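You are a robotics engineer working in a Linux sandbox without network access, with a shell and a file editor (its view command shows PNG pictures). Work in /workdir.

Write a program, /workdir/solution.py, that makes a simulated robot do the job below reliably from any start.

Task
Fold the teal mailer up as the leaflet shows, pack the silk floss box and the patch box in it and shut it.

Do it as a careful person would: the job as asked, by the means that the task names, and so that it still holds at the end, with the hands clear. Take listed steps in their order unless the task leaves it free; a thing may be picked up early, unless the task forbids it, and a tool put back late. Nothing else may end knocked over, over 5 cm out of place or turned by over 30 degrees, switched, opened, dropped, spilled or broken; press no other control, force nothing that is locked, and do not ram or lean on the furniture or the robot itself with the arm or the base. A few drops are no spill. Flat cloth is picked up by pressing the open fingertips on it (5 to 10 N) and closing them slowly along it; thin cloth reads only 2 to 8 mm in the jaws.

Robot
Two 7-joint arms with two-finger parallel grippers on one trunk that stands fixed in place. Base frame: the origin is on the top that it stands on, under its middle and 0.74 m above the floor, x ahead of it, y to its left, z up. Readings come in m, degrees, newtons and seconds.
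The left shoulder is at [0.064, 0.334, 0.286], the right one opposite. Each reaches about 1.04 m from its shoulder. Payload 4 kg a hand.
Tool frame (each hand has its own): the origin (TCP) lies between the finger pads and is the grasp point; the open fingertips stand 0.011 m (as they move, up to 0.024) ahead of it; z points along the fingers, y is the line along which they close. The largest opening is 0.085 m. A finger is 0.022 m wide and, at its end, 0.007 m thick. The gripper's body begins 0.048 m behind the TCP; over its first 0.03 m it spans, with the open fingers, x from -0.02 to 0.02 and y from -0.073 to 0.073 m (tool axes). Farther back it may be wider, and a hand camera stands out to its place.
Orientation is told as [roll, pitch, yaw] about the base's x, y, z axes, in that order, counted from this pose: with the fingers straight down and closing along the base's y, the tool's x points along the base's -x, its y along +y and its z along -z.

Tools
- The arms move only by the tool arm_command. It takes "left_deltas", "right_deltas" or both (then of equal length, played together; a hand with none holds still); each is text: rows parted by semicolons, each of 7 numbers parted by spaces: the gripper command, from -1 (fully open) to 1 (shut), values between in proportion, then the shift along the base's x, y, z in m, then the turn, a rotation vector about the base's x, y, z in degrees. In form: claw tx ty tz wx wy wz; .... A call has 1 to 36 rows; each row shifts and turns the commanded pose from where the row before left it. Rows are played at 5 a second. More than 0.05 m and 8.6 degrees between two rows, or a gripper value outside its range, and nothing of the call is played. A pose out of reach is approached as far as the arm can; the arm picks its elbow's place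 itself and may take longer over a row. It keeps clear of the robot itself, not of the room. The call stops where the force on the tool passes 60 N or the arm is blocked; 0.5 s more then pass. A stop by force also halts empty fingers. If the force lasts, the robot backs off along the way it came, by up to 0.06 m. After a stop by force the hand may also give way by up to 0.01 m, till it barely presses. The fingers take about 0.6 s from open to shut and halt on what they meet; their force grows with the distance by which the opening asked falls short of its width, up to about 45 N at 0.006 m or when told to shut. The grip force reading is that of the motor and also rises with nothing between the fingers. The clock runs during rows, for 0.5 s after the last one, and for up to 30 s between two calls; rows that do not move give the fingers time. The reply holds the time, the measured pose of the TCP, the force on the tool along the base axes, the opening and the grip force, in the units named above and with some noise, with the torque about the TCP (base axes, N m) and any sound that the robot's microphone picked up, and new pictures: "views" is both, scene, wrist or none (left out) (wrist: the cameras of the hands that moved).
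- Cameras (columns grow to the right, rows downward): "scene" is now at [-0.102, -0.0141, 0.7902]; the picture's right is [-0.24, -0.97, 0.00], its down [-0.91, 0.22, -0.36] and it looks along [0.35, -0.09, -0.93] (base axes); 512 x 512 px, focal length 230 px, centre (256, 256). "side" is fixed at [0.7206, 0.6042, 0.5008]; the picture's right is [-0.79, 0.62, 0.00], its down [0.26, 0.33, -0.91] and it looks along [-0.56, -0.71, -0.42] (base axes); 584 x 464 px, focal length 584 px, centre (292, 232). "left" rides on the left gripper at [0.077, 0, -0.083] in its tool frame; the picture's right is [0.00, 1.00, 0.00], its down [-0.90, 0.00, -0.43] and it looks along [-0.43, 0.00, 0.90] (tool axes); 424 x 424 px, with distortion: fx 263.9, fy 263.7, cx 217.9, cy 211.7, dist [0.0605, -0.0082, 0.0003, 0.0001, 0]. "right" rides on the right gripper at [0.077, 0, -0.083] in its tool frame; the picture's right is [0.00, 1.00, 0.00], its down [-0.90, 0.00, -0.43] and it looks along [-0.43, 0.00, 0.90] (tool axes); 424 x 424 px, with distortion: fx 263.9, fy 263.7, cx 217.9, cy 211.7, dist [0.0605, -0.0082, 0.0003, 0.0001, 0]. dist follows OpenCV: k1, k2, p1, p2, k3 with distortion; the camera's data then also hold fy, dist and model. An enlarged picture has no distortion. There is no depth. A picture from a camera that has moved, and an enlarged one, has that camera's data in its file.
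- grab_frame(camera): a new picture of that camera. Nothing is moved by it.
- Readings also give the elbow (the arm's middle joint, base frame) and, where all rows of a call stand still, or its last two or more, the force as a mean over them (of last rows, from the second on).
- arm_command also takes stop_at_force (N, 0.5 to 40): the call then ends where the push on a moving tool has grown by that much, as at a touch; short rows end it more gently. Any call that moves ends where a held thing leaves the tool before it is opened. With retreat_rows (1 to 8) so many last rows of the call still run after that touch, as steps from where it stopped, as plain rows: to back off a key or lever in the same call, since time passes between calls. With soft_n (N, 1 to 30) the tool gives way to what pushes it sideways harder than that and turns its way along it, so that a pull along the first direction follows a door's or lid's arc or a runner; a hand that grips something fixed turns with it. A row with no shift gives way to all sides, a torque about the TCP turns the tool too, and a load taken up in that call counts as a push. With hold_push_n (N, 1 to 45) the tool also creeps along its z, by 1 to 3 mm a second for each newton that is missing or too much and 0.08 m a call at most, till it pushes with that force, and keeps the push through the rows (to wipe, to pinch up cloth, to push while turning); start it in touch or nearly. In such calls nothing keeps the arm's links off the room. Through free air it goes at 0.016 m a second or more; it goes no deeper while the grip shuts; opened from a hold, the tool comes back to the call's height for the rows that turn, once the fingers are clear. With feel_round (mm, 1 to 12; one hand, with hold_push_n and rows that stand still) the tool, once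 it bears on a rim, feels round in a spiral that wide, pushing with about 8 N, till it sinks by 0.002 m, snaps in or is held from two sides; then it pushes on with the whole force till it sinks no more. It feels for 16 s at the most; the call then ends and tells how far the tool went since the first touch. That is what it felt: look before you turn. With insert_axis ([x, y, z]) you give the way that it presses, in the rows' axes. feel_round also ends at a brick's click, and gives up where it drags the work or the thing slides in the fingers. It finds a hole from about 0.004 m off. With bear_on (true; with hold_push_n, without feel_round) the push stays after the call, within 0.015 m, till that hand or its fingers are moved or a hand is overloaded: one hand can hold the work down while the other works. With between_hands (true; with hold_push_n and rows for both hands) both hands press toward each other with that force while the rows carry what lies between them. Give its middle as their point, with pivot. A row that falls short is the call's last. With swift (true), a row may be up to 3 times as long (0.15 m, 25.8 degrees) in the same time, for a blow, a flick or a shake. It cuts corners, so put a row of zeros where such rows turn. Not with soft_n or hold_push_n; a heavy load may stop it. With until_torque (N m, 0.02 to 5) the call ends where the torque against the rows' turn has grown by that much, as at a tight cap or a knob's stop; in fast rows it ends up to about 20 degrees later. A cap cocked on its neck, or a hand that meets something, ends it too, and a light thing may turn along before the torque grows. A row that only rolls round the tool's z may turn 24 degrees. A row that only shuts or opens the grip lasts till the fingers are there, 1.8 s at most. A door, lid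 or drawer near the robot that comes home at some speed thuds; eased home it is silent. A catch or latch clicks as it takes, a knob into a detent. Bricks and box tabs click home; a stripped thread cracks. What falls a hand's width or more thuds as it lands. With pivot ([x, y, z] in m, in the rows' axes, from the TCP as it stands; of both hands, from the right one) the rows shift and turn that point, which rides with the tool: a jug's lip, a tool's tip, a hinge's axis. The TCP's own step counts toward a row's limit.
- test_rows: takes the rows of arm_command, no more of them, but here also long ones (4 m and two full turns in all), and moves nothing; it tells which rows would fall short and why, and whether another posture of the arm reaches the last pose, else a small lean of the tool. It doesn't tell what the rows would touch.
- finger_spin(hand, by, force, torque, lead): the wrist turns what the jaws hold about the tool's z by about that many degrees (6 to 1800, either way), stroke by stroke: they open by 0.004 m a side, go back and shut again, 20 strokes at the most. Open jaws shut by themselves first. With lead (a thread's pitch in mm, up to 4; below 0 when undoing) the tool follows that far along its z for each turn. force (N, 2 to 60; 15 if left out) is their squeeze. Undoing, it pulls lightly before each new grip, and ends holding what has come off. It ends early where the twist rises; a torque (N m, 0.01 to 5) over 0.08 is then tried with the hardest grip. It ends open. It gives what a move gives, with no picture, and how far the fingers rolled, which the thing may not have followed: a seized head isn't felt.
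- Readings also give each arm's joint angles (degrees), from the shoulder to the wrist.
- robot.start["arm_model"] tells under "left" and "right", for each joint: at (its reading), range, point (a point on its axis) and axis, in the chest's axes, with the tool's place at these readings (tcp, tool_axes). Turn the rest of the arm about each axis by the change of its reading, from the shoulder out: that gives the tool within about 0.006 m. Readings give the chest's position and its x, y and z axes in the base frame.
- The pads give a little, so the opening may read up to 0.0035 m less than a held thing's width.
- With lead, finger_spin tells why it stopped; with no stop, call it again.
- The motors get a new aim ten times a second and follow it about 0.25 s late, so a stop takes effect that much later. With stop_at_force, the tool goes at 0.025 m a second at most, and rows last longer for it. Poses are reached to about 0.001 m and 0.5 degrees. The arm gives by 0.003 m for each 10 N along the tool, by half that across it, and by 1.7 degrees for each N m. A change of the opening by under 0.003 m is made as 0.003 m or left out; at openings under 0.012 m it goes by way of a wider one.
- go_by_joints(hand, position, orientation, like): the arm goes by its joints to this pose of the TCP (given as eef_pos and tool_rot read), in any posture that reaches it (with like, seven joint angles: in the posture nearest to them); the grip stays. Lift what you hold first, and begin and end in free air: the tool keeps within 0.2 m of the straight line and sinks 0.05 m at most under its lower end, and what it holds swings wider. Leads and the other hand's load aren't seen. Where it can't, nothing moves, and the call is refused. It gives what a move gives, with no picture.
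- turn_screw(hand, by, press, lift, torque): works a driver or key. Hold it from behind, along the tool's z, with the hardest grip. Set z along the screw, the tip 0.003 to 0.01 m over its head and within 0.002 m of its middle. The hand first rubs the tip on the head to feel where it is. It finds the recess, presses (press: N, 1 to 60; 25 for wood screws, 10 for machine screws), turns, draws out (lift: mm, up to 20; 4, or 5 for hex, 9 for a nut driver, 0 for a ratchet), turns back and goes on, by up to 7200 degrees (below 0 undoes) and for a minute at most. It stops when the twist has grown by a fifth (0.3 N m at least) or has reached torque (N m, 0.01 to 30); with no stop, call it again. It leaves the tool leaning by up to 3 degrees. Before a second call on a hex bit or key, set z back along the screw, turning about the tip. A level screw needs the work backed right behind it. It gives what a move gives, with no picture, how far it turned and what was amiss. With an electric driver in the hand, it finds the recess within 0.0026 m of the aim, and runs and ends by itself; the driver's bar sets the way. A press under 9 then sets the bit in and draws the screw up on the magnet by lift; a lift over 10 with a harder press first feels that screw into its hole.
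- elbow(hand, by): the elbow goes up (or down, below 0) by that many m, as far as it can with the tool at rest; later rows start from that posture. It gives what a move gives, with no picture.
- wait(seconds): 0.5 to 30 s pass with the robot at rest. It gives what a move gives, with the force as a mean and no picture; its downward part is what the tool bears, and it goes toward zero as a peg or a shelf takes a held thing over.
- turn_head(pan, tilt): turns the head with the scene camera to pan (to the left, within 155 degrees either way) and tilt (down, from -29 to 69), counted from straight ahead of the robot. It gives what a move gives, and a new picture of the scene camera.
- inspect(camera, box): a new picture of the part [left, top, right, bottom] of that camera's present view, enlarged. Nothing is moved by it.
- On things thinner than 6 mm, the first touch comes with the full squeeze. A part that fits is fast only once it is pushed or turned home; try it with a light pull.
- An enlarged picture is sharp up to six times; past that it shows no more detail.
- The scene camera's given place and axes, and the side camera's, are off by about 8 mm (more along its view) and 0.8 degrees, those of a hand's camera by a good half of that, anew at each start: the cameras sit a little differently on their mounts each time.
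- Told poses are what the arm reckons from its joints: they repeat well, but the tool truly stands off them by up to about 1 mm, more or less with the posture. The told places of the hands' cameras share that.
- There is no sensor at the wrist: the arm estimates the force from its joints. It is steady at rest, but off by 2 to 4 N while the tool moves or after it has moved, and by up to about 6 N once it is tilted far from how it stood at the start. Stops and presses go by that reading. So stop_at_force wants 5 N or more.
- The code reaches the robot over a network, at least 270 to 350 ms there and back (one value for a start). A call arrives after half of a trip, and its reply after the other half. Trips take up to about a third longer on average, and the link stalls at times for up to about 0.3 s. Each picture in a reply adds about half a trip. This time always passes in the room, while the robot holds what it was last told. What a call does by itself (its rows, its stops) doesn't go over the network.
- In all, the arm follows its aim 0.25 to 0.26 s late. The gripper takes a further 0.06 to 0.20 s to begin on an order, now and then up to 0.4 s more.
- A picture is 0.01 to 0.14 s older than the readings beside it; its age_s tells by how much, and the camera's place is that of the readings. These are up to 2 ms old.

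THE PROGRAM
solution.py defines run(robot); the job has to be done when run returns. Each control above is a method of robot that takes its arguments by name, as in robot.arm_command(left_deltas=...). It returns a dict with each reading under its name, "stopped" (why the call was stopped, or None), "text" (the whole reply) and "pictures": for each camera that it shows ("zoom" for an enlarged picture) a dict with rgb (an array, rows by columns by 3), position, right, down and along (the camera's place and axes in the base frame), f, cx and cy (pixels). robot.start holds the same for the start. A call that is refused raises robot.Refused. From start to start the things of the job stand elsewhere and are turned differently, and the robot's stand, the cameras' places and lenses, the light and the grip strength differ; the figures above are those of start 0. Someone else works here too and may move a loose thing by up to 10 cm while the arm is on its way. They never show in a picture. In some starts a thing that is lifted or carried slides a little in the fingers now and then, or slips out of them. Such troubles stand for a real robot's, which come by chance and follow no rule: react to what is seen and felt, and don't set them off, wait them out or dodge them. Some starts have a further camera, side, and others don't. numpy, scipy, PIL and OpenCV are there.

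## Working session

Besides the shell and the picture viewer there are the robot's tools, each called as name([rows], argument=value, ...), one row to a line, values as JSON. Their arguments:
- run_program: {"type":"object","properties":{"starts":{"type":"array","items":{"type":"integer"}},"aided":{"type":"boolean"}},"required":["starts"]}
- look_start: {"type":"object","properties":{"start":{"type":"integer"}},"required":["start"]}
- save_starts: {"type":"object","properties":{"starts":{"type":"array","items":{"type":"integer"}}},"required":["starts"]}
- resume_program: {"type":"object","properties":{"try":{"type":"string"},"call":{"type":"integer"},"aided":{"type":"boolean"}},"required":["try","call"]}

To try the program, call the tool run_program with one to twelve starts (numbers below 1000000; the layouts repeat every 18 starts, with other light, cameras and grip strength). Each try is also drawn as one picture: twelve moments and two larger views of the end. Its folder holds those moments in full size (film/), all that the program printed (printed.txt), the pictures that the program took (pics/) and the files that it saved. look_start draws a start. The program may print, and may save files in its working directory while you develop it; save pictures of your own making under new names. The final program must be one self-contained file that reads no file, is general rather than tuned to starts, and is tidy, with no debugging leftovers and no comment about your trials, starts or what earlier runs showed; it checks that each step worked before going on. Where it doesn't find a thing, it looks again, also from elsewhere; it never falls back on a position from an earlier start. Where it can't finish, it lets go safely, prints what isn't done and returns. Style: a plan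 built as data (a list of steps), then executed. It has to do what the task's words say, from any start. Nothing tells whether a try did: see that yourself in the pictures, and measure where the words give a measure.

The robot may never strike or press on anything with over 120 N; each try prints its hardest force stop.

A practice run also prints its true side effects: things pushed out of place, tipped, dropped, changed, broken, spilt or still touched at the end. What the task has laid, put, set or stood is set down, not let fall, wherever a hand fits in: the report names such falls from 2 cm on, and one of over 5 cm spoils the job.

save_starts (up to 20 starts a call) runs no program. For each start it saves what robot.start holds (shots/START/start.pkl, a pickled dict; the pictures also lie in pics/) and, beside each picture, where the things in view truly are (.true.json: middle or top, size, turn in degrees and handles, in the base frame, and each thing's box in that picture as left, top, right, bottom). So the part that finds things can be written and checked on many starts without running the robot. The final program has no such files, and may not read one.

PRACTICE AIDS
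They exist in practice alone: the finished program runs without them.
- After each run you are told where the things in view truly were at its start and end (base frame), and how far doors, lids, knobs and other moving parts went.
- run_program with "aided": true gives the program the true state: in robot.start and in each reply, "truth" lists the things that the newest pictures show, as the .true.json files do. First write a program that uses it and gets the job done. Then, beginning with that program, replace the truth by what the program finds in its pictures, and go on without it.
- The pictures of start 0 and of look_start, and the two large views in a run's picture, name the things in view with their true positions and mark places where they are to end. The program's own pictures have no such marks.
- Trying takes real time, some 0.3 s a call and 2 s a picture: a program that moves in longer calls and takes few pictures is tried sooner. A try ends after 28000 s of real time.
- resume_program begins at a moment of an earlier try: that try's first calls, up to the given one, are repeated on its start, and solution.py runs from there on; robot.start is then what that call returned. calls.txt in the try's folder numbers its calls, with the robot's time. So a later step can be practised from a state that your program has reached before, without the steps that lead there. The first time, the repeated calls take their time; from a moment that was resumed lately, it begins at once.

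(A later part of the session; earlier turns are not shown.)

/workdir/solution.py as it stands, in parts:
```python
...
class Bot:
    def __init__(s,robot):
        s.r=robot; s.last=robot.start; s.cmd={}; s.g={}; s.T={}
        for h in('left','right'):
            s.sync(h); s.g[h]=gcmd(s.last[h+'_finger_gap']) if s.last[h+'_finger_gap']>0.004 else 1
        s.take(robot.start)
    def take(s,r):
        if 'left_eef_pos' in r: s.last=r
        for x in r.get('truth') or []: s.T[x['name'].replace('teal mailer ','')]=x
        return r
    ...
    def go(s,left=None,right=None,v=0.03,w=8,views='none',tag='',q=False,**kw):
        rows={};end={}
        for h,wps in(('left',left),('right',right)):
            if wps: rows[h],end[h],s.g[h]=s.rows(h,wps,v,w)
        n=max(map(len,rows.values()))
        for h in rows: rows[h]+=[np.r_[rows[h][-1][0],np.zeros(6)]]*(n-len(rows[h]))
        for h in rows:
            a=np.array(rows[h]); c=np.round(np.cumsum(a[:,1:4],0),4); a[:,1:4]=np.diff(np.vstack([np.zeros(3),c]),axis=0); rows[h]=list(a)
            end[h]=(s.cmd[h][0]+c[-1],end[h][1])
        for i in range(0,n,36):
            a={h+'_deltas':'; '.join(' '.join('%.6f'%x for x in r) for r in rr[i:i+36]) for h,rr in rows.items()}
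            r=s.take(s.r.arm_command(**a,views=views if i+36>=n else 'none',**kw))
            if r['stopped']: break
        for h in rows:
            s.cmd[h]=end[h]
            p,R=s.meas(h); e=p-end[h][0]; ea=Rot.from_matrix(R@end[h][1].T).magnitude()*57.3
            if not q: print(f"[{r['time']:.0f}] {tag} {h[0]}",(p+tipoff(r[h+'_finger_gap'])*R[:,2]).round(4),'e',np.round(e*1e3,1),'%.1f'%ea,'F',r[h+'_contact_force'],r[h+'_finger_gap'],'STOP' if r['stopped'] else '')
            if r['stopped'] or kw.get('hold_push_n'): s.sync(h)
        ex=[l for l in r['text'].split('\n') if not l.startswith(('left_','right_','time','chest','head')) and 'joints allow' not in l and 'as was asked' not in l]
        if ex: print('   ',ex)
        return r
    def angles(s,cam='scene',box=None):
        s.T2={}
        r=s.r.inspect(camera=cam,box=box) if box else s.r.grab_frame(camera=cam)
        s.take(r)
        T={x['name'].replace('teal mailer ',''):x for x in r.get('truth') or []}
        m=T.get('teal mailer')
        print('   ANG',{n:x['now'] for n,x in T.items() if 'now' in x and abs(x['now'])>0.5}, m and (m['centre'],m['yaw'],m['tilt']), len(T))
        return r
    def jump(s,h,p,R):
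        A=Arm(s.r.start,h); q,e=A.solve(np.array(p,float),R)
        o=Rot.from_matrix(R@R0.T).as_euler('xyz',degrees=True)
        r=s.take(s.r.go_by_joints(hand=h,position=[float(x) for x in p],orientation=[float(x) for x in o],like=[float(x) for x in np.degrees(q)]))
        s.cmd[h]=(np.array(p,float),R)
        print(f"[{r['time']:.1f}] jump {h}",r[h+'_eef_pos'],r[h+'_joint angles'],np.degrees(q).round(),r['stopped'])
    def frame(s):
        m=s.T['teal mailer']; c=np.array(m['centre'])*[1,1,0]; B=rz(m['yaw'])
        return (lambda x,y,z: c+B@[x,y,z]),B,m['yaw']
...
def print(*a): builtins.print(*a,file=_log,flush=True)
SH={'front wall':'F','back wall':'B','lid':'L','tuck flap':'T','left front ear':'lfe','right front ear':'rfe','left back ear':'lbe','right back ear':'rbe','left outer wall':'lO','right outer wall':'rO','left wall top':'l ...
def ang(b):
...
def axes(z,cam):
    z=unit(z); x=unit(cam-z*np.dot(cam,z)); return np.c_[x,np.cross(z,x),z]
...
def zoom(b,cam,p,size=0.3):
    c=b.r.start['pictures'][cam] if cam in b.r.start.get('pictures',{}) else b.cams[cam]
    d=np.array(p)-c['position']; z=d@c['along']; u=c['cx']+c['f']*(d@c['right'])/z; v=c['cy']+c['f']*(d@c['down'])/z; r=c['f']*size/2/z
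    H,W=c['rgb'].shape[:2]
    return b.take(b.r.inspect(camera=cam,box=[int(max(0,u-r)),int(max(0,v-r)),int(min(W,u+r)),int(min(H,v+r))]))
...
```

View /workdir/v/a.png

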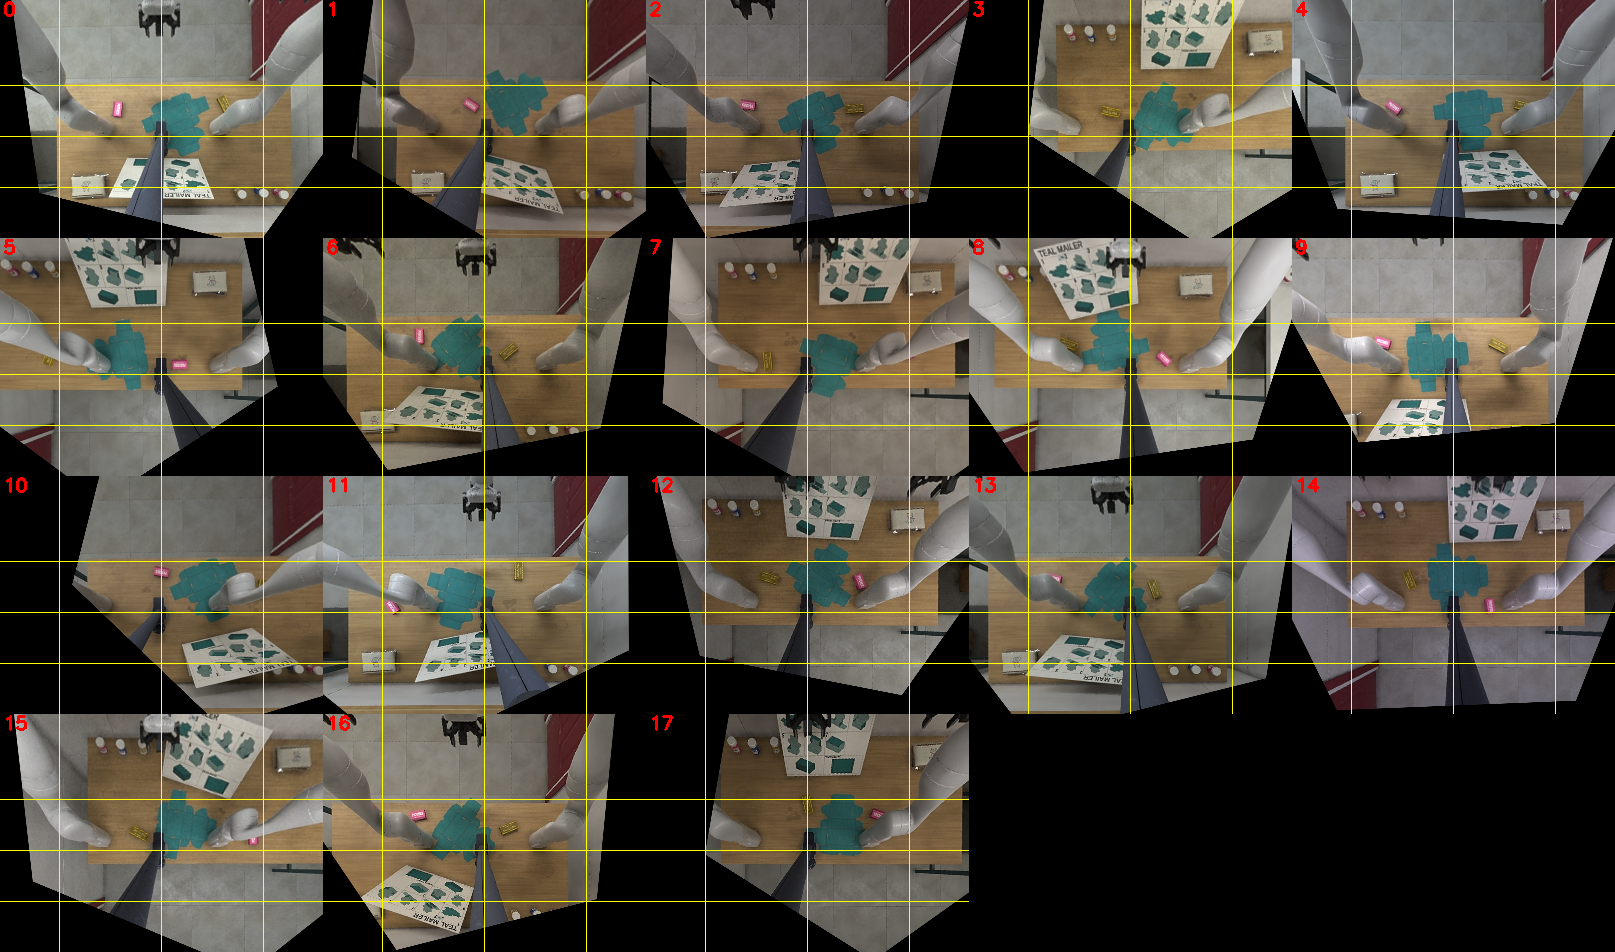

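```bash
mkdir -p /workdir/src; cd /workdir/src; cat > a_head.py <<'E'
"""Fold the teal mailer as its leaflet shows, pack the two boxes in it and shut it.

Lengths are in metres and angles in degrees.  The mailer's own frame has its origin on the
table under the middle of its floor, x along its length and y from the front wall to the lid.
"""
import itertools
from collections import namedtuple

import cv2
import numpy as np
from scipy.optimize import least_squares
from scipy.spatial.transform import Rotation

# ---------------------------------------------------------------- geometry

X, Y, UP = np.eye(3)
LEVEL = np.zeros(3)


class Failure(Exception):
    """A step could not be carried out."""


def sin(angle):
    return np.sin(np.radians(angle))


def cos(angle):
    return np.cos(np.radians(angle))


def wrap(angle):
    return (angle + 180) % 360 - 180


def norm(v):
    return np.linalg.norm(v, axis=-1)


def unit(v):
    return np.asarray(v, float) / max(norm(v), 1e-12)


def cross(a, b):
    return np.array([a[1] * b[2] - a[2] * b[1], a[2] * b[0] - a[0] * b[2],
                     a[0] * b[1] - a[1] * b[0]])


def flat(v):
    return np.asarray(v, float) * [1, 1, 0]


def heading(azimuth):
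    return np.array([cos(azimuth), sin(azimuth), 0.0])


def azimuth_of(v):
    return np.degrees(np.arctan2(v[1], v[0]))


def turn(vector):
    """The matrix of a rotation vector."""
    return cv2.Rodrigues(np.radians(np.asarray(vector, float)))[0]


def turn_between(start, end):
    return Rotation.from_matrix(end @ start.T).as_rotvec(degrees=True)


E
cat > b_model.py <<'E'
# ---------------------------------------------------------------- the mailer

CARD = 0.003                    # thickness
HALF_LENGTH, HALF_WIDTH = 0.0833, 0.0475        # of the floor, from crease to crease
WALL = 0.0568                   # height of a wall
EAR_X, EAR = 0.080, 0.0427      # where an ear's crease is, and its length
TOP, INNER = 0.0068, 0.0538     # the strip on top of a side wall, and the inner wall
LID, TUCK = 0.0912, 0.050
WING_X, WING = 0.0723, 0.047
LID_Y = HALF_WIDTH + WALL
SIDES = (1, -1)

Panel = namedtuple("Panel", "parent crease outward outline")


def both_halves(half):
    return half + [(-x, y) for x, y in reversed(half)]


def cut_blank():
    """The panels as they lie in the flat blank, each after the one that it hangs on."""
    a, b = HALF_LENGTH, HALF_WIDTH
    top_x, inner_x, end_x = a + WALL, a + WALL + TOP, a + WALL + TOP + INNER
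    tuck_y, end_y = LID_Y + LID, LID_Y + LID + TUCK
    ear = [(EAR_X, 0.0505), (0.119, 0.0505), (0.1227, 0.054), (0.1227, 0.0862),
           (0.098, 0.1005), (EAR_X, 0.1018)]
    wing = [(WING_X, 0.107), (0.0775, 0.1072), (0.088, 0.1115), (0.100, 0.121),
            (0.1105, 0.1325), (0.1193, 0.1455), (0.1193, 0.1715), (WING_X, 0.188)]
    panels = {
        "floor": (None, (0, 0), Y, both_halves([(a, -b), (a, b)])),
        "front": ("floor", (0, -b), -Y, both_halves(
            [(EAR_X, -b), (EAR_X, -0.1035), (0.0103, -0.1035), (0.0085, -0.0975),
             (0.004, -0.094)])),
        "back": ("floor", (0, b), Y, both_halves([(EAR_X, b), (EAR_X, LID_Y)])),
        "lid": ("back", (0, LID_Y), Y, both_halves([(WING_X, LID_Y), (WING_X, tuck_y)])),
        "tuck": ("lid", (0, tuck_y), Y, both_halves(
            [(0.067, tuck_y), (0.067, 0.2255), (0.0655, 0.2332), (0.0611, 0.2396),
             (0.0547, 0.244), (0.047, end_y)]))}
    for s in SIDES:
        for name, parent, x, outline in (
                ("front ear", "front", EAR_X, [(x, -y) for x, y in ear]),
                ("back ear", "back", EAR_X, ear),
                ("wing", "lid", WING_X, wing),
                ("outer", "floor", a,
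                 [(a, -0.0487), (top_x, -0.0487), (top_x, 0.0487), (a, 0.0487)]),
                ("top", ("outer", s), top_x,
                 [(top_x, -0.0445), (inner_x, -0.0445), (inner_x, 0.0445), (top_x, 0.0445)]),
                ("inner", ("top", s), inner_x,
                 [(inner_x, -0.044), (end_x, -0.0417), (end_x, 0.0417), (inner_x, 0.044)])):
            panels[name, s] = (parent, (s * x, 0), s * X, [(s * u, v) for u, v in outline])
    return {name: Panel(parent, np.r_[crease, CARD / 2], outward,
                        np.array([(u, v, CARD / 2) for u, v in outline]))
            for name, (parent, crease, outward, outline) in panels.items()}


PANELS = cut_blank()


class Mailer:
    """Where the mailer stands and how far each of its creases is folded."""

    def __init__(self, middle, yaw, folds=None):
        self.middle, self.yaw = flat(middle), wrap(yaw)
        self.folds = {**dict.fromkeys(PANELS, 0.0), **(folds or {})}
        self.axes = turn(yaw * UP)
        self.x, self.y = self.axes.T[:2]

    def at(self, x, y, z=0.0):
        return self.middle + self.axes @ [x, y, z]

    def folded(self, folds):
        return Mailer(self.middle, self.yaw, {**self.folds, **folds})

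    def moved(self, middle, yaw):
        return Mailer(middle, yaw, self.folds)

    def placings(self):
        """Per panel, the turn and shift that take it from the flat blank to the base frame."""
        placed = {None: (self.axes, self.middle)}
        for name, panel in PANELS.items():
            R, t = placed[panel.parent]
            fold = turn(cross(panel.outward, UP) * self.folds[name])
            placed[name] = (R @ fold, t + R @ (panel.crease - fold @ panel.crease))
        return placed

    def on(self, name, x, y, lift=0.0):
        """Where a point of the flat blank is now; lift is toward the panel's inner face."""
        R, t = self.placings()[name]
        return R @ [x, y, CARD / 2 + lift] + t

    def outlines(self):
        placed = self.placings()
        return {name: panel.outline @ placed[name][0].T + placed[name][1]
                for name, panel in PANELS.items()}

    def capsules(self):
        """The raised panels as obstacles."""
        found = []
        for outline in self.outlines().values():
            if outline[:, 2].max() > 0.012:
                for a, b in zip(outline, np.roll(outline, -1, 0)):
                    found += [np.r_[a, b, 0.003], np.r_[a, outline.mean(0), 0.003]]
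        return found


E
cat > c_arms.py <<'E'
# ---------------------------------------------------------------- arms and hands

HANDS = ("left", "right")
OTHER = {"left": "right", "right": "left"}
WIDEST = 0.085
PAD_WIDTH, PAD_THICKNESS = 0.022, 0.0047
UPPER_ARM, FOREARM, HAND_LENGTH = 0.4208, 0.3143, 0.3095
POINTING_DOWN = np.diag([-1.0, 1.0, -1.0])

# Obstacles are capsules (one end, the other end, radius); this is the robot's camera post.
POST = [np.array(capsule) for capsule in (
    (0, 0, 0, 0, 0, 0.04, 0.052), (-0.06, 0, 0.095, 0.045, 0, 0.095, 0.03),
    (-0.02, 0, 0.1, -0.11, 0, 0.85, 0.03))]
# Spheres (tool x, y, z, radius) round the gripper's body, its cameras and the wrist.
HAND_BODY = np.array(
    [(0, 0, -0.085, 0.039), (0, 0, -0.125, 0.044), (0, 0, -0.17, 0.047), (0, 0, -0.215, 0.047),
     (0, 0, -0.26, 0.047), (0, 0, -0.31, 0.06), (0.08, 0, -0.09, 0.024),
     (0.055, 0, -0.115, 0.018), (0.058, 0.028, -0.16, 0.022), (0.058, -0.028, -0.16, 0.022),
     (-0.043, 0, -0.105, 0.021), (0, 0.047, -0.068, 0.018), (0, -0.047, -0.068, 0.018),
     (0, 0.04, -0.09, 0.022), (0, -0.04, -0.09, 0.022)])

Pose = namedtuple("Pose", "p R gap")


def tip_reach(gap):
    """How far the fingertips stand ahead of the TCP at this opening."""
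    return np.sqrt(0.0575 ** 2 - (gap / 2 - 0.0055) ** 2) - 0.033


def attitude(camera, lean=LEVEL):
    """Tool axes: camera toward one level direction, wrist leaning by another (in degrees)."""
    x = unit(flat(camera))
    return turn(cross(UP, lean)) @ np.c_[x, cross(-UP, x), -UP]


def tip_at(point, R, gap=0.0, x=0.0, y=0.0):
    """The pose that puts the place (x, y) of the plane of the fingertips on a point."""
    return Pose(point - R @ [x, y, tip_reach(gap)], R, gap)


def tip_of(pose, x=0.0, y=0.0):
    return pose.p + pose.R @ [x, y, tip_reach(pose.gap)]


def tip_corners(R, gap=0.0):
    """The outer corners of the fingertips, from the point between them."""
    return np.array([R @ [i * PAD_WIDTH / 2, j * (gap / 2 + PAD_THICKNESS), 0]
                     for i in SIDES for j in SIDES])


def shifted(pose, by):
    return pose._replace(p=pose.p + by)


def hand_spheres(pose):
    reach = tip_reach(pose.gap)
    fingers = [(0, s * (pose.gap / 2 + out), reach - back, radius) for s in SIDES
               for out, back, radius in ((0.002, 0.011, 0.011), (0.006, 0.03, 0.013),
                                         (0.015, 0.052, 0.018))]
    spheres = np.vstack([fingers, HAND_BODY])
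    return np.c_[spheres[:, :3] @ pose.R.T + pose.p, spheres[:, 3]]


def clearance(spheres, capsules):
    capsules = np.asarray(capsules)
    start, along = capsules[:, :3], capsules[:, 3:6] - capsules[:, :3]
    offset = spheres[:, None, :3] - start
    share = np.clip((offset * along).sum(-1) / ((along * along).sum(-1) + 1e-12), 0, 1)
    return (norm(offset - share[..., None] * along) - capsules[:, 6] - spheres[:, 3:]).min()


Posture = namedtuple("Posture", "elbow wrist slack zero_roll")


class Arm:
    """One arm, reckoned with its elbow up, and the pose that its hand was last sent to."""

    def __init__(self, start, side):
        model = start["arm_model"][side]
        points = np.array(model["point"]) @ np.array(start["chest axes"]) + start["chest position"]
        self.shoulder = np.r_[points[0, :2], points[1, 2]]
        self.sign = 1 if side == "left" else -1
        self.base = np.r_[flat(self.shoulder), self.shoulder, 0.055]
        self.pose = None

    def posture(self, p, pointing):
        """Elbow and wrist for a hand, with the degrees left to the joints' ends."""
        wrist = p - HAND_LENGTH * pointing
        span = np.clip(norm(wrist - self.shoulder), 0.12, UPPER_ARM + FOREARM - 1e-3)
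        along = unit(wrist - self.shoulder)
        ahead = (UPPER_ARM ** 2 - FOREARM ** 2 + span ** 2) / (2 * span)
        elbow = (self.shoulder + ahead * along
                 + np.sqrt(UPPER_ARM ** 2 - ahead ** 2) * unit(UP - along[2] * along))
        forearm = unit(wrist - elbow)
        bend, cock = np.degrees(np.arccos(np.clip(
            [unit(elbow - self.shoulder) @ forearm, forearm @ pointing], -1, 1)))
        slack = min(145 - bend, bend - 20, 117 - cock, cock - 12,
                    300 * (norm(flat(wrist - self.shoulder)) - 0.12))
        return Posture(elbow, wrist, slack, unit(forearm - (forearm @ pointing) * pointing))

    def roll(self, pose):
        """The angle of the last joint."""
        zero, (camera, _, pointing) = self.posture(pose.p, pose.R[:, 2]).zero_roll, pose.R.T
        return np.degrees(np.arctan2(cross(zero, camera) @ pointing, zero @ camera))

    def slack(self, pose):
        return min(self.posture(pose.p, pose.R[:, 2]).slack, (170 - abs(self.roll(pose))) / 2)

    def capsules(self, pose):
        elbow, wrist = self.posture(pose.p, pose.R[:, 2])[:2]
        return [self.base, np.r_[self.shoulder, elbow, 0.055], np.r_[elbow, wrist, 0.05],
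                *(np.r_[s[:3], s] for s in hand_spheres(pose))]

    def room(self, pose, obstacles):
        """The least distance of hand and arm from the obstacles and from the arm's own base."""
        elbow, wrist = self.posture(pose.p, pose.R[:, 2])[:2]
        hand = hand_spheres(pose)
        links = [np.r_[a + (b - a) * k, 0.05] for a, b in ((self.shoulder, elbow), (elbow, wrist))
                 for k in (0.2, 0.4, 0.6, 0.8, 1.0)]
        return min(clearance(np.vstack([hand, links]), obstacles), clearance(hand, [self.base]),
                   (hand[6:, 2] - hand[6:, 3]).min())

    def blend(self, start, end, rolls):
        """Poses from start to end, on which the last joint turns evenly from roll to roll."""
        count = int(max(norm(end.p - start.p) / 0.04, abs(rolls[1] - rolls[0]) / 15,
                        norm(end.R[:, 2] - start.R[:, 2]) / 0.12)) + 1
        poses = []
        for k in np.arange(1, count) / count:
            p = start.p + k * (end.p - start.p)
            z = unit(start.R[:, 2] + k * (end.R[:, 2] - start.R[:, 2]))
            x = turn(z * (rolls[0] + k * (rolls[1] - rolls[0]))) @ self.posture(p, z).zero_roll
            poses.append(Pose(p, np.c_[x, cross(z, x), z], end.gap))
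        return poses + [end]


class Rig:
    """Moves both hands through lists of absolute poses and keeps what the robot reports."""

    def __init__(self, robot):
        self.robot = robot
        self.reading = robot.start
        self.arms = {side: Arm(robot.start, side) for side in HANDS}
        self.furniture = []
        self.heard = ""
        for side, arm in self.arms.items():
            arm.pose = self.measured(side)

    def note(self, reply):
        self.reading = reply
        self.heard += reply["text"]
        return reply

    def measured(self, side):
        R = Rotation.from_euler("xyz", self.reading[side + "_tool_rot"], degrees=True).as_matrix()
        return Pose(np.array(self.reading[side + "_eef_pos"]), R @ POINTING_DOWN,
                    float(np.clip(self.reading[side + "_finger_gap"], 0, WIDEST)))

    def lag(self, side):
        """How far the hand is held off its commanded place: the arm's spring tells the load."""
        return self.measured(side).p - self.arms[side].pose.p

    def rows(self, side, path, step):
        pose, rows = self.arms[side].pose, []
        for goal in path:
            spin = turn_between(pose.R, goal.R)
            count = max(1, int(np.ceil(max(norm(goal.p - pose.p) / step, norm(spin) / 8.4) - 1e-6)))
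            rows += [np.r_[1 - 2 * goal.gap / WIDEST, (goal.p - pose.p) / count,
                           spin / count]] * count
            pose = goal
        rows = np.array(rows)
        rows[:, 1:4] = np.diff(np.cumsum(rows[:, 1:4], 0).round(4), axis=0, prepend=0)
        return rows

    def play(self, side, path, step=0.03, **options):
        """One attempt at a path, `step` metres a row; tells why it was stopped, if it was."""
        arm, rows = self.arms[side], self.rows(side, path, step)
        for first in range(0, len(rows), 36):
            text = "; ".join(" ".join(f"{v:.5f}" for v in row) for row in rows[first:first + 36])
            reply = self.note(self.robot.arm_command(
                **{side + "_deltas": text}, views="none", **options))
            if reply["stopped"] or "out of reach" in reply["text"]:
                arm.pose = self.measured(side)._replace(gap=path[-1].gap)
                return reply["stopped"] or "out of reach"
        arm.pose = path[-1]._replace(p=arm.pose.p + rows[:, 1:4].sum(0))
        return None

    def move(self, side, path, step=0.03):
        stopped = self.play(side, path, step)
        if stopped:
            raise Failure(f"the {side} hand was stopped: {stopped}")

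    def withdraw(self, side, by, gap=None, step=0.02):
        """Back the hand off from where it is; letting go of something may stop it once or twice."""
        pose = self.arms[side].pose
        goal = Pose(self.measured(side).p + by, pose.R, pose.gap if gap is None else gap)
        for _ in range(3):
            if not self.play(side, [goal], step):
                return

    def obstacles(self, side):
        other = self.arms[OTHER[side]]
        return POST + self.furniture + other.capsules(other.pose)

    def fits(self, side, poses, things=(), room=0.008):
        arm, obstacles = self.arms[side], np.array(self.obstacles(side) + list(things))
        return (all(arm.slack(pose) > 1 for pose in poses)
                and all(arm.room(pose, obstacles) > room for pose in poses))

    def routes(self, side, goal):
        """Ways to a pose: straight, then ever higher and wider arches."""
        arm = self.arms[side]
        start = arm.pose._replace(gap=goal.gap)
        roll = arm.roll(start)
        roll += 360 * round((self.reading[side + "_joint angles"][6] - roll) / 360)
        rolls = (roll, arm.roll(goal))
        yield arm.blend(start, goal, rolls)
        for height, bulge in itertools.product((0.14, 0.22, 0.29), (0, 0.08, 0.16)):
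            a, b = (shifted(pose, max(0, height - pose.p[2]) * UP) for pose in (start, goal))
            over = arm.blend(a, b, rolls)
            over = [shifted(pose, bulge * sin(180 * (i + 1) / len(over)) * X)
                    for i, pose in enumerate(over)]
            yield (arm.blend(start, a, (roll, roll + wrap(arm.roll(a) - roll))) + over
                   + arm.blend(b, goal, (arm.roll(b), rolls[1])))

    def travel(self, side, goal, things=()):
        """Go through free air to a pose, clear of the robot, the furniture and the given things."""
        arm, obstacles = self.arms[side], np.array(self.obstacles(side) + list(things))
        ends = (arm.pose._replace(gap=goal.gap), goal)
        need_room = min(0.02, *(arm.room(pose, obstacles) - 0.001 for pose in ends))
        need_slack = min(2, *(arm.slack(pose) - 1 for pose in ends))
        best = (-np.inf, None)
        for route in self.routes(side, goal):
            merit = min(min(arm.room(pose, obstacles) - need_room,
                            (arm.slack(pose) - need_slack) / 500) for pose in route)
            best = max(best, (merit, route), key=lambda entry: entry[0])
            if merit >= 0:
                break
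        if best[0] < -0.02:
            raise Failure(f"no free way for the {side} hand")
        self.move(side, best[1], 0.048)

    def park(self, side, things=()):
        arm = self.arms[side]
        goal = tip_at(np.array([0.27, arm.sign * 0.52, 0.25]), attitude(X), arm.pose.gap)
        if norm(arm.pose.p - goal.p) > 0.03:
            self.travel(side, goal, things)


E
cat > d_truth.py <<'E'
import builtins
np.set_printoptions(precision=4, suppress=True, linewidth=200)
_log=open('log.txt','w')
def print(*a): builtins.print(*a,file=_log,flush=True)
TRUE={'front wall':'front','back wall':'back','lid':'lid','tuck flap':'tuck'}
for _s,_n in((1,'right'),(-1,'left')):
    for _a,_b in(('front ear','front ear'),('back ear','back ear'),('outer wall','outer'),('wall top','top'),('inner wall','inner'),('lid wing','wing')): TRUE[_n+' '+_a]=(_b,_s)
def short(k): return k if isinstance(k,str) else ''.join(w[0] for w in k[0].split())+'+-'[k[1]<0]
class Spy:
    """wraps the robot: keeps the truth, logs odd replies"""
    def __init__(s,robot):
        s._r=robot; s.T={}; s.start=robot.start; s.Refused=robot.Refused; s.seen={}; s.n=0; s.time=0; s.take(robot.start); s.cams=dict(robot.start.get('pictures') or {})
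    def take(s,r):
        s.time=r.get('time',s.time)
        for x in r.get('truth') or []: k=x['name'].replace('teal mailer ',''); s.T[k]=x; s.seen[k]=s.n
    def __getattr__(s,k):
        f=getattr(s._r,k)
        def g(**kw):
            r=f(**kw); s.n+=1; s.take(r)
            if k=='grab_frame': s.cams.update(r['pictures'])
            if k in('arm_command','go_by_joints'):
                ex=[l[:170] for l in r['text'].split('\n') if l and not l.startswith(('left_','right_','time','chest','head')) and 'joints allow' not in l and 'as was asked' not in l]
                if ex: print('   !',s.n,ex)
            return r
        return g
    def mailer(s):
        m=s.T['teal mailer']
        return Mailer(m['centre'],m['yaw'],{v:s.T[k]['now'] for k,v in TRUE.items() if k in s.T})
    def text(s):
        m=s.T['teal mailer']
        return ' '.join('%s=%.0f%s'%(short(v),s.T[k]['now'],'?'*(s.seen[k]<s.n)) for k,v in TRUE.items() if k in s.T and abs(s.T[k]['now'])>1.5)+' | %s %.0f %s'%(m['centre'],m['yaw'],m['tilt'] or '')
    def zoom(s,cam,p,size=0.3):
        if cam not in s.cams: s.grab_frame(camera=cam)
        c=s.cams[cam]
        d=np.array(p)-c['position']; z=d@c['along']; u=c['cx']+c['f']*(d@c['right'])/z; v=c['cy']+c['f']*(d@c['down'])/z; r=c['f']*size/2/z
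        H,W=c['rgb'].shape[:2]
        return s.inspect(camera=cam,box=[int(max(0,u-r)),int(max(0,v-r)),int(min(W,u+r)),int(min(H,v+r))])
def dbg(job,tag,side=None):
    r=job.rig; e=''
    if side:
        a=r.arms[side]; e='lag %s gap %.4f slack %.0f room %.3f'%((job.mailer.axes.T@r.lag(side)*1e3).round(1),r.reading[side+'_finger_gap'],a.slack(a.pose),a.room(a.pose,r.obstacles(side)))
    print('[%d %.0fs] %s:'%(job.robot.n,job.robot.time,tag),job.robot.text(),e)
class Job:
    def __init__(s,robot):
        s.robot=Spy(robot); s.rig=Rig(s.robot); s.boxes={}
        if 'teal mailer' not in s.robot.T: s.robot.grab_frame(camera='scene')
        s.mailer=s.robot.mailer()
    def look(s,*a,**k):
        s.mailer=s.robot.mailer(); return s.mailer
    def things(s): return s.mailer.capsules()
E
cat > e_push.py <<'E'
# ---------------------------------------------------------------- sliding the flat blank

BALANCE = np.array([0.0, 0.055, 0.0])       # where the flat blank's weight acts
GYRATION = 0.125                            # mean lever of its friction on the table
FREE_STRIP = (-0.07, 0.35)                  # depths of the table that the blank may cover
# Places on the right half of the rim where a fingertip can push: x, y, the inward direction
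# and how far from it the push may point without slipping.
PUSH_PLACES = (
    (0.03, -0.1035, 90, 18), (0.06, -0.1035, 90, 18), (0.085, -0.1015, 90, 15),
    (0.1227, -0.068, 180, 18), (0.1227, -0.0487, 135, 45), (0.16, -0.0434, 90, 18),
    (0.183, -0.0424, 90, 18), (0.2007, -0.024, 180, 15), (0.2007, 0.024, 180, 15),
    (0.183, 0.0424, 270, 18), (0.16, 0.0434, 270, 18), (0.1227, 0.0487, 225, 45),
    (0.1227, 0.068, 180, 15), (0.1193, 0.158, 180, 12), (0.10, 0.178, 251, 18),
    (0.067, 0.215, 180, 18), (0.03, 0.2455, 270, 18), (0.0, 0.2455, 270, 18))
Push = namedtuple("Push", "point inward direction length shift spin")


def blank_pushes():
    """Every push, with the shift of the balance point and the spin that follow from it."""
    pushes = []
    for (x, y, inward, spread), s in itertools.product(PUSH_PLACES, SIDES):
        point, mirror = np.array([s * x, y, 0.0]), [s, 1, 1]
        for slant in np.linspace(-spread, spread, 3 if spread < 30 else 7):
            force = heading(inward + slant) * mirror
            rate = cross(point - BALANCE, force)[2] / GYRATION ** 2
            velocity = force + rate * cross(UP, point - BALANCE)
            for length in (0.015, 0.03, 0.05, 0.08, 0.12, 0.17):
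                spin = np.degrees(rate * length / norm(velocity))
                if length < 0.09 or abs(spin) > 170 * length:
                    shift = turn(spin / 2 * UP) @ force * length / norm(velocity)
                    pushes.append(Push(point, heading(inward) * mirror, unit(velocity), length,
                                       shift * np.sinc(spin / 360), spin))
    return pushes


def after_push(mailer, push, share=1.0):
    yaw = mailer.yaw + share * push.spin
    shift = (turn((share - 1) * push.spin / 2 * UP) @ push.shift * share
             * np.sinc(share * push.spin / 360) / np.sinc(push.spin / 360))
    return mailer.moved(mailer.at(*(BALANCE + shift)) - turn(yaw * UP) @ BALANCE, yaw)


def ranked_pushes(mailer, goal):
    """The pushes, best first, each judged together with the best one that could follow it."""
    pushes = blank_pushes()
    shifts = np.array([complex(*push.shift[:2]) for push in pushes])
    spins = np.radians([push.spin for push in pushes])
    points = np.array([complex(*(push.point - BALANCE)[:2]) for push in pushes])
    rim = np.vstack([panel.outline for panel in PANELS.values()]) - BALANCE
    rim = rim[:, 0] + 1j * rim[:, 1]
    target, target_yaw = complex(*goal.at(*BALANCE)[:2]), np.radians(goal.yaw)

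    def error(place, yaw):
        return np.hypot(abs(place - target), 0.16 * np.angle(np.exp(1j * (yaw - target_yaw))))

    yaw = np.radians(mailer.yaw)
    places, yaws = complex(*mailer.at(*BALANCE)[:2]) + shifts * np.exp(1j * yaw), yaw + spins
    facing = np.exp(1j * yaws)[:, None]
    depths = (places[:, None] + facing * rim).real
    outside = (np.maximum(FREE_STRIP[0] - depths.min(1), 0)
               + np.maximum(depths.max(1) - FREE_STRIP[1], 0))
    behind_post = (places[:, None] + facing * points).real < 0.11
    second = (error(places[:, None] + facing * shifts, yaws[:, None] + spins) + behind_post).min(1)
    first = error(places, yaws)
    cost = np.minimum(first, 0.4 * first + 0.6 * second + 0.004) + 1.5 * outside
    return [pushes[i] for i in np.argsort(cost)[:400]]


def leans_to_try(amounts=(18, 32)):
    return [LEVEL] + [amount * heading(azimuth) for amount in amounts
                      for azimuth in (0, 45, -45, 90, -90, 135, -135)]


def pushing_path(mailer, push, facing, lean):
    """A shut hand comes down beside the rim, then goes along with the blank that it pushes."""
    path = []
    for share in np.linspace(0, 1, int(push.length / 0.03) + 2):
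        now = after_push(mailer, push, share)
        inward = now.axes @ push.inward
        R = attitude(facing * inward, lean)
        corners = tip_corners(R)
        drop = corners[:, 2].min()
        lead = (corners[corners[:, 2] < drop + 0.0025] @ inward).max()
        path.append(tip_at(now.at(*push.point) - lead * inward - drop * UP, R))
    beside = shifted(path[0], -0.022 * mailer.axes @ push.inward)
    return [shifted(beside, 0.04 * UP), beside] + path


def push_once(job, goal):
    rig, mailer = job.rig, job.mailer
    busy = sorted(HANDS, key=lambda side: norm(rig.arms[side].pose.p - mailer.middle))
    for push in ranked_pushes(mailer, goal):
        for lean, side, facing in itertools.product(leans_to_try(), busy, SIDES):
            path = pushing_path(mailer, push, facing, lean)
            rolls = [rig.arms[side].roll(pose) for pose in path]
            if np.ptp(rolls) < 120 and rig.fits(side, path, job.things(), 0.015, alone=True):
                rig.park(OTHER[side], job.things())
                rig.travel(side, path[0], job.things())
                rig.move(side, path[1:], 0.012)
                rig.withdraw(side, 0.05 * UP - 0.005 * after_push(mailer, push).axes @ push.inward)
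                job.mailer = after_push(mailer, push)
                print('push',side,push.point,push.length,lean.round(),job.mailer.middle,round(job.mailer.yaw)) #DBG
                return
    raise Failure("no hand can push the blank")


def slide_blank(job, goal):
    """Push the flat blank about by its rim till it lies where it can be worked on."""
    for _ in range(25):
        mailer = job.look()
        dbg(job,'slide') #DBG
        if norm(mailer.middle - goal.middle) < 0.015 and abs(wrap(mailer.yaw - goal.yaw)) < 6:
            return
        push_once(job, goal)
    raise Failure("the blank did not come to its place")


E
python3 - <<'E'
s=open('/workdir/src/c_arms.py').read()
s=s.replace('''    def obstacles(self, side):
        other = self.arms[OTHER[side]]
        return POST + self.furniture + other.capsules(other.pose)

    def fits(self, side, poses, things=(), room=0.008):
        arm, obstacles = self.arms[side], np.array(self.obstacles(side) + list(things))
        return (all(arm.slack(pose) > 1 for pose in poses)
                and all(arm.room(pose, obstacles) > room for pose in poses))
''','''    def obstacles(self, side, alone=False):
        other = self.arms[OTHER[side]]
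        return POST + self.furniture + other.capsules(other.parked() if alone else other.pose)

    def fits(self, side, poses, things=(), room=0.008, alone=False):
        """Whether the arm can take these poses; `alone` reckons with the other one parked."""
        arm = self.arms[side]
        if any(arm.slack(pose) < 2 for pose in poses):
            return False
        obstacles = np.array(self.obstacles(side, alone) + list(things))
        return all(arm.room(pose, obstacles) > room for pose in poses)
''')
s=s.replace('''        arm = self.arms[side]
        goal = tip_at(np.array([0.27, arm.sign * 0.52, 0.25]), attitude(X), arm.pose.gap)
        if norm(arm.pose.p - goal.p) > 0.03:
            self.travel(side, goal, things)
''','''        arm = self.arms[side]
        if norm(arm.pose.p - arm.parked().p) > 0.03:
            self.travel(side, arm.parked(), things)
''')
s=s.replace('''    def posture(self, p, pointing):''','''    def parked(self):
        return Pose(np.array([0.27, self.sign * 0.54, 0.27]), attitude(X), self.pose.gap)

    def posture(self, p, pointing):''')
open('/workdir/src/c_arms.py','w').write(s)
E
cd /workdir; cat > mk.sh <<'E'
cat src/a_head.py src/b_model.py src/c_arms.py src/d_truth.py src/e_*.py dev/$1.py > solution.py
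E
cat > dev/mock.py <<'E'
import pickle,glob,json,numpy as np
from scipy.spatial.transform import Rotation as Rot
class Mock:
    class Refused(Exception): pass
    def __init__(s,n):
        s.start=pickle.load(open(f'/workdir/shots/{n}/start.pkl','rb')); T={}
        for f in glob.glob(f'/workdir/shots/{n}/pics/*.true.json'):
            for t in json.load(open(f))['things']: T[t['name']]=t
        s.start['truth']=list(T.values()); s.r=dict(s.start); s.r['text']=''; s.r['truth']=[]; s.hook=None
    def arm_command(s,views=None,**k):
        for h in('left','right'):
            if h+'_deltas' not in k: continue
            a=np.array([[float(v) for v in r.split()] for r in k[h+'_deltas'].split(';')])
            assert len(a)<=36 and np.linalg.norm(a[:,1:4],axis=1).max()<=0.05 and np.linalg.norm(a[:,4:],axis=1).max()<=8.6 and abs(a[:,0]).max()<=1
            for r in a:
                s.r[h+'_eef_pos']=s.r[h+'_eef_pos']+r[1:4]; s.r[h+'_finger_gap']=(1-r[0])*0.0425
                s.r[h+'_tool_rot']=(Rot.from_rotvec(r[4:],degrees=True)*Rot.from_euler('xyz',s.r[h+'_tool_rot'],degrees=True)).as_euler('xyz',degrees=True)
                if s.hook: s.hook(h)
            s.r['time']+=0.2*len(a)+0.85
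        return dict(s.r)
    def inspect(s,**k): return dict(s.r)
    def grab_frame(s,**k): return dict(s.r)
def audit(job,m,G):
    rig=job.rig; worst={'slack':(99,),'room':(99,)}
    def pose(h): return G['Pose'](np.array(m.r[h+'_eef_pos']),Rot.from_euler('xyz',m.r[h+'_tool_rot'],degrees=True).as_matrix()@G['POINTING_DOWN'],m.r[h+'_finger_gap'])
    def hook(h):
        a=rig.arms[h]; p=pose(h); j=list(m.r[h+'_joint angles']); j[6]=a.roll(p); m.r[h+'_joint angles']=j
        worst['slack']=min(worst['slack'],(round(a.slack(p),1),h,job.robot.n,tuple(p.p.round(3).tolist())))
        worst['room']=min(worst['room'],(round(float(a.room(p,rig.obstacles(h))),3),h,job.robot.n,tuple(p.p.round(3).tolist())))
    m.hook=hook
    def report():
        r=str(worst).replace('np.float64',''); worst.update(slack=(99,),room=(99,)); return r
    return report
E
cat > dev/t_push.py <<'E'
import sys,time,os; sys.path.insert(0,'/workdir/dev'); os.chdir('/tmp')
from mock import *
for f in 'a_head b_model c_arms d_truth e_push'.split(): exec(open(f'/workdir/src/{f}.py').read())
for n in range(18):
    m=Mock(n); job=Job(m); rep=audit(job,m,globals()); cnt=[0]; t=time.time()
    def look():
        cnt[0]+=1; q=job.mailer; job.mailer=q.moved(q.middle+np.random.randn(3)*0.003,q.yaw+np.random.randn()*2); return job.mailer
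    job.look=look
    goals=[Mailer([0.14,-s*0.14,0],s*55-90) for s in SIDES]; q=job.mailer
    g=min(goals,key=lambda g:norm(g.at(*BALANCE)-q.at(*BALANCE))+0.003*abs(wrap(g.yaw-q.yaw)))
    try: slide_blank(job,g); r='ok'
    except Failure as e: r=e
    builtins.print(n,r,cnt[0],'sim %.0f cpu %.0f'%(m.r['time'],time.time()-t),rep())
E
python3 dev/t_push.py
```

```text
0 no free way for the right hand 7 sim 93 cpu 16 {'slack': ((-5.0), 'right', 1, (0.487, -0.472, 0.296)), 'room': (0.02, 'left', 20, (0.075, -0.017, 0.16))}
1 ok 6 sim 65 cpu 1 {'slack': ((4.7), 'left', 15, (0.219, 0.25, 0.178)), 'room': (0.05, 'left', 9, (0.183, -0.219, 0.064))}
2 no free way for the left hand 4 sim 55 cpu 2 {'slack': ((-3.9), 'right', 0, (0.511, -0.246, 0.316)), 'room': (0.057, 'left', 3, (0.182, -0.128, 0.025))}
3 ok 5 sim 50 cpu 3 {'slack': ((2.1), 'left', 3, (0.28, -0.104, 0.024)), 'room': (0.015, 'left', 8, (0.021, -0.157, 0.065))}
4 ok 5 sim 54 cpu 1 {'slack': ((-3.5), 'right', 0, (0.478, -0.484, 0.301)), 'room': (0.015, 'left', 5, (0.084, -0.21, 0.025))}
5 ok 6 sim 70 cpu 3 {'slack': ((-3.9), 'right', 0, (0.356, -0.08, 0.28)), 'room': (0.015, 'right', 7, (0.001, 0.209, 0.024))}
6 no free way for the left hand 4 sim 40 cpu 9 {'slack': ((-3.6), 'right', 1, (0.338, 0.033, 0.2)), 'room': (0.021, 'right', 7, (0.008, 0.132, 0.067))}
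7 no free way for the right hand 4 sim 43 cpu 9 {'slack': ((7.1), 'left', 7, (0.21, -0.409, 0.067)), 'room': (0.021, 'left', 2, (0.112, 0.003, 0.025))}
8 ok 6 sim 63 cpu 12 {'slack': ((-4.0), 'right', 0, (0.356, -0.081, 0.29)), 'room': (0.018, 'right', 8, (0.003, 0.215, 0.103))}
9 ok 3 sim 35 cpu 1 {'slack': ((-3.3), 'right', 0, (0.424, -0.018, 0.291)), 'room': (0.018, 'left', 1, (0.067, -0.016, 0.163))}
10 no free way for the right hand 4 sim 48 cpu 6 {'slack': ((2.0), 'right', 9, (-0.034, -0.358, 0.026)), 'room': (0.016, 'right', 9, (-0.028, -0.365, 0.025))}
11 no free way for the right hand 2 sim 21 cpu 8 {'slack': ((-3.6), 'right', 1, (0.332, 0.013, 0.2)), 'room': (0.041, 'right', 2, (0.179, -0.017, 0.024))}
12 ok 4 sim 38 cpu 1 {'slack': ((-3.5), 'right', 0, (0.399, -0.459, 0.279)), 'room': (0.027, 'left', 3, (0.115, -0.191, 0.075))}
13 no free way for the left hand 2 sim 27 cpu 4 {'slack': ((-4.9), 'right', 1, (0.341, 0.043, 0.225)), 'room': (0.07, 'right', 2, (0.214, -0.008, 0.024))}
14 ok 3 sim 40 cpu 1 {'slack': ((-3.4), 'right', 1, (0.468, -0.138, 0.29)), 'room': (0.056, 'left', 7, (0.156, -0.069, 0.024))}
15 ok 5 sim 45 cpu 2 {'slack': ((-3.5), 'right', 0, (0.213, -0.705, 0.275)), 'room': (0.02, 'left', 4, (0.121, -0.253, 0.066))}
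16 no free way for the left hand 2 sim 26 cpu 7 {'slack': ((-4.8), 'right', 1, (0.335, 0.044, 0.239)), 'room': (0.07, 'right', 2, (0.214, 0.0, 0.024))}
17 no free way for the right hand 2 sim 22 cpu 6 {'slack': ((-4.7), 'right', 0, (0.444, -0.493, 0.29)), 'room': (0.07, 'left', 2, (0.28, -0.301, 0.024))}
```

```bash
cd /workdir; python3 - <<'E'
s=open('src/c_arms.py').read()
s=s.replace('''            raise Failure(f"no free way for the {side} hand")''','''            print('NOWAY',side,arm.pose.p,arm.pose.R[:,2].round(2),goal.p,goal.R[:,2].round(2),[(round(arm.room(p,obstacles)*1e3),round(arm.slack(p))) for p in best[1]]) #DBG
            raise Failure(f"no free way for the {side} hand")''')
open('src/c_arms.py','w').write(s)
E
python3 dev/t_push.py >/dev/null; grep NOWAY /tmp/log.txt | cut -c1-330
```

```text
NOWAY right [ 0.2387 -0.3858  0.0746] [-0.31  0.   -0.95] [-0.0485 -0.3193  0.0662] [ 0.37 -0.37 -0.85] [(91, 11), (91, 14), (91, 18), (92, 21), (98, 26), (111, 31), (120, 31), (130, 31), (132, 29), (121, 26), (88, 21), (61, 5), (19, -8), (-36, -6), (-42, 15), (36, 23), (34, 19), (25, 14), (25, 10), (25, 7), (25, 5), (25, 3)]
NOWAY left [0.1845 0.371  0.0734] [-0.53  0.   -0.85] [-0.048   0.3045  0.0662] [ 0.37  0.37 -0.85] [(54, 11), (54, 13), (54, 16), (54, 20), (57, 24), (57, 25), (84, 27), (104, 30), (111, 29), (88, 21), (48, 0), (25, -2), (-29, -3), (-40, 16), (37, 24), (37, 20), (31, 15), (31, 12), (31, 8), (31, 6), (31, 5)]
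NOWAY right [ 0.1824 -0.368   0.0734] [-0.53  0.   -0.85] [-0.0533 -0.2969  0.0662] [ 0.37 -0.37 -0.85] [(51, 11), (51, 13), (51, 16), (52, 19), (54, 23), (54, 25), (80, 27), (101, 30), (108, 29), (84, 20), (47, -1), (24, -3), (-28, -1), (-32, 16), (44, 25), (44, 21), (40, 17), (40, 13), (40, 10), (40, 8), (39, 6)]
NOWAY right [ 0.27 -0.54  0.27] [ 0.  0. -1.] [-0.0503 -0.3069  0.0664] [ 0.37 -0.37 -0.85] [(203, 35), (156, 28), (112, 20), (70, 3), (33, -13), (19, -26), (-2, -20), (-20, -5), (-19, 12), (6, 19), (39, 24), (39, 20), (33, 15), (33, 12), (33, 9), (33, 6), (33, 5)]
NOWAY left [0.27 0.54 0.27] [ 0.  0. -1.] [-0.0654  0.2684  0.0656] [ 0.37  0.37 -0.85] [(202, 35), (168, 28), (124, 21), (84, 4), (50, -12), (21, -26), (-16, -24), (-36, -9), (-35, 7), (-7, 18), (28, 23), (65, 25), (65, 25), (63, 21), (63, 17), (63, 14), (63, 12), (62, 11)]
NOWAY left [0.27 0.54 0.27] [ 0.  0. -1.] [-0.0348  0.2889  0.0666] [ 0.37  0.37 -0.85] [(202, 35), (156, 28), (111, 19), (68, 3), (29, -14), (10, -29), (-14, -22), (-34, -6), (-35, 11), (-7, 19), (29, 19), (29, 19), (29, 15), (29, 11), (29, 8), (29, 6), (29, 4)]
NOWAY left [0.27 0.54 0.27] [ 0.  0. -1.] [-0.0579  0.2845  0.0665] [ 0.37  0.37 -0.85] [(202, 35), (158, 29), (116, 21), (75, 6), (38, -10), (12, -24), (2, -25), (-22, -12), (-32, 3), (-13, 17), (18, 22), (52, 22), (52, 21), (52, 18), (52, 15), (52, 12), (52, 10), (52, 8)]
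```

```bash
cd /workdir; python3 - <<'E'
s=open('src/c_arms.py').read()
i=s.index('    def blend('); j=s.index('class Rig:')
s=s[:i]+'''    def blend(self, start, end, rolls, swing=False):
        """Poses from start to end, straight or swinging round the base, rolling evenly."""
        angles = [azimuth_of(pose.p - self.shoulder) * swing for pose in (start, end)]
        (p0, z0), (p1, z1) = (np.array([pose.p - self.shoulder, pose.R[:, 2]]) @ turn(angle * UP)
                              for pose, angle in zip((start, end), angles))
        count = int(max(norm(end.p - start.p) / 0.04, abs(rolls[1] - rolls[0]) / 15,
                        abs(angles[1] - angles[0]) / 8, norm(z1 - z0) / 0.12)) + 1
        poses = []
        for k in np.arange(1, count) / count:
            swung = turn(np.interp(k, (0, 1), angles) * UP)
            p, z = self.shoulder + swung @ (p0 + k * (p1 - p0)), swung @ unit(z0 + k * (z1 - z0))
            x = turn(z * np.interp(k, (0, 1), rolls)) @ self.posture(p, z).zero_roll
            poses.append(Pose(p, np.c_[x, cross(z, x), z], end.gap))
        return poses + [end]


'''+s[j:]
i=s.index('        for height, bulge in'); j=s.index('    def travel(')
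s=s[:i]+'''        for height, bulge, swing in itertools.product(
                (0.12, 0.2, 0.28), (0, 0.08, 0.16), (False, True)):
            a, b = (shifted(pose, max(0, height - pose.p[2]) * UP) for pose in (start, goal))
            turns = (roll + wrap(arm.roll(a) - roll), rolls[1] + wrap(arm.roll(b) - rolls[1]))
            over = arm.blend(a, b, turns, swing)
            over = [shifted(pose, bulge * sin(180 * (i + 1) / len(over)) * X)
                    for i, pose in enumerate(over)]
            yield (arm.blend(start, a, (roll, turns[0])) + over
                   + arm.blend(b, goal, (turns[1], rolls[1])))

'''+s[j:]
open('src/c_arms.py','w').write(s)
s=open('src/e_push.py').read()
s=s.replace('''    return [pushes[i] for i in np.argsort(cost)[:400]]''','''    return [pushes[i] for i in np.argsort(cost) if mailer.at(*pushes[i].point)[0] > 0.09][:200]''')
open('src/e_push.py','w').write(s)
E
python3 dev/t_push.py | cut -c1-170; grep NOWAY /tmp/log.txt | cut -c1-330
```

```text
0 the blank did not come to its place 25 sim 284 cpu 13 {'slack': ((-5.0), 'right', 1, (0.487, -0.472, 0.3)), 'room': (0.016, 'right', 6, (0.136, 0.017, 0.024))}
1 ok 5 sim 50 cpu 0 {'slack': ((13.5), 'left', 6, (0.244, 0.275, 0.205)), 'room': (0.035, 'left', 6, (0.187, -0.292, 0.065))}
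2 ok 5 sim 58 cpu 1 {'slack': ((-3.9), 'right', 0, (0.511, -0.246, 0.315)), 'room': (0.015, 'left', 9, (0.096, -0.094, 0.024))}
3 ok 7 sim 89 cpu 5 {'slack': ((2.5), 'right', 2, (0.151, -0.367, 0.023)), 'room': (0.02, 'right', 2, (0.151, -0.367, 0.023))}
4 ok 6 sim 60 cpu 2 {'slack': ((-3.5), 'right', 0, (0.478, -0.484, 0.301)), 'room': (0.015, 'left', 5, (0.095, -0.237, 0.027))}
5 ok 9 sim 105 cpu 4 {'slack': ((-3.9), 'right', 0, (0.356, -0.08, 0.28)), 'room': (0.015, 'left', 26, (0.082, 0.073, 0.027))}
6 the blank did not come to its place 25 sim 244 cpu 12 {'slack': ((-3.6), 'right', 1, (0.338, 0.033, 0.2)), 'room': (0.018, 'right', 63, (0.131, -0.018, 0.025))}
7 ok 13 sim 135 cpu 5 {'slack': ((3.6), 'right', 32, (0.156, -0.289, 0.024)), 'room': (0.017, 'left', 8, (0.18, -0.359, 0.027))}
8 ok 17 sim 169 cpu 60 {'slack': ((-4.2), 'right', 1, (0.346, -0.0, 0.25)), 'room': (0.017, 'left', 47, (0.151, 0.321, 0.067))}
9 ok 5 sim 58 cpu 1 {'slack': ((-4.8), 'right', 1, (0.268, 0.202, 0.192)), 'room': (0.016, 'right', 1, (0.14, 0.286, 0.063))}
10 ok 12 sim 148 cpu 5 {'slack': ((2.0), 'right', 6, (0.106, -0.41, 0.027)), 'room': (0.016, 'right', 35, (0.072, 0.058, 0.093))}
11 ok 23 sim 228 cpu 8 {'slack': ((-3.8), 'right', 1, (0.331, 0.012, 0.212)), 'room': (0.017, 'left', 66, (0.082, -0.076, 0.026))}
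12 ok 4 sim 30 cpu 0 {'slack': ((-3.5), 'right', 0, (0.401, -0.465, 0.279)), 'room': (0.017, 'left', 2, (0.115, -0.169, 0.027))}
13 ok 6 sim 70 cpu 1 {'slack': ((-4.7), 'right', 1, (0.336, 0.036, 0.28)), 'room': (0.03, 'left', 13, (0.132, -0.079, 0.024))}
14 ok 3 sim 38 cpu 0 {'slack': ((-3.3), 'right', 1, (0.468, -0.138, 0.274)), 'room': (0.07, 'left', 7, (0.252, -0.111, 0.024))}
15 ok 4 sim 45 cpu 0 {'slack': ((-1.9), 'right', 1, (0.104, -0.6, 0.28)), 'room': (0.017, 'right', 2, (0.152, -0.355, 0.024))}
16 ok 13 sim 130 cpu 4 {'slack': ((-4.8), 'right', 1, (0.335, 0.042, 0.239)), 'room': (0.016, 'left', 32, (0.085, -0.052, 0.067))}
17 ok 4 sim 40 cpu 1 {'slack': ((-4.7), 'right', 0, (0.444, -0.493, 0.277)), 'room': (0.02, 'right', 9, (0.113, 0.088, 0.024))}
```

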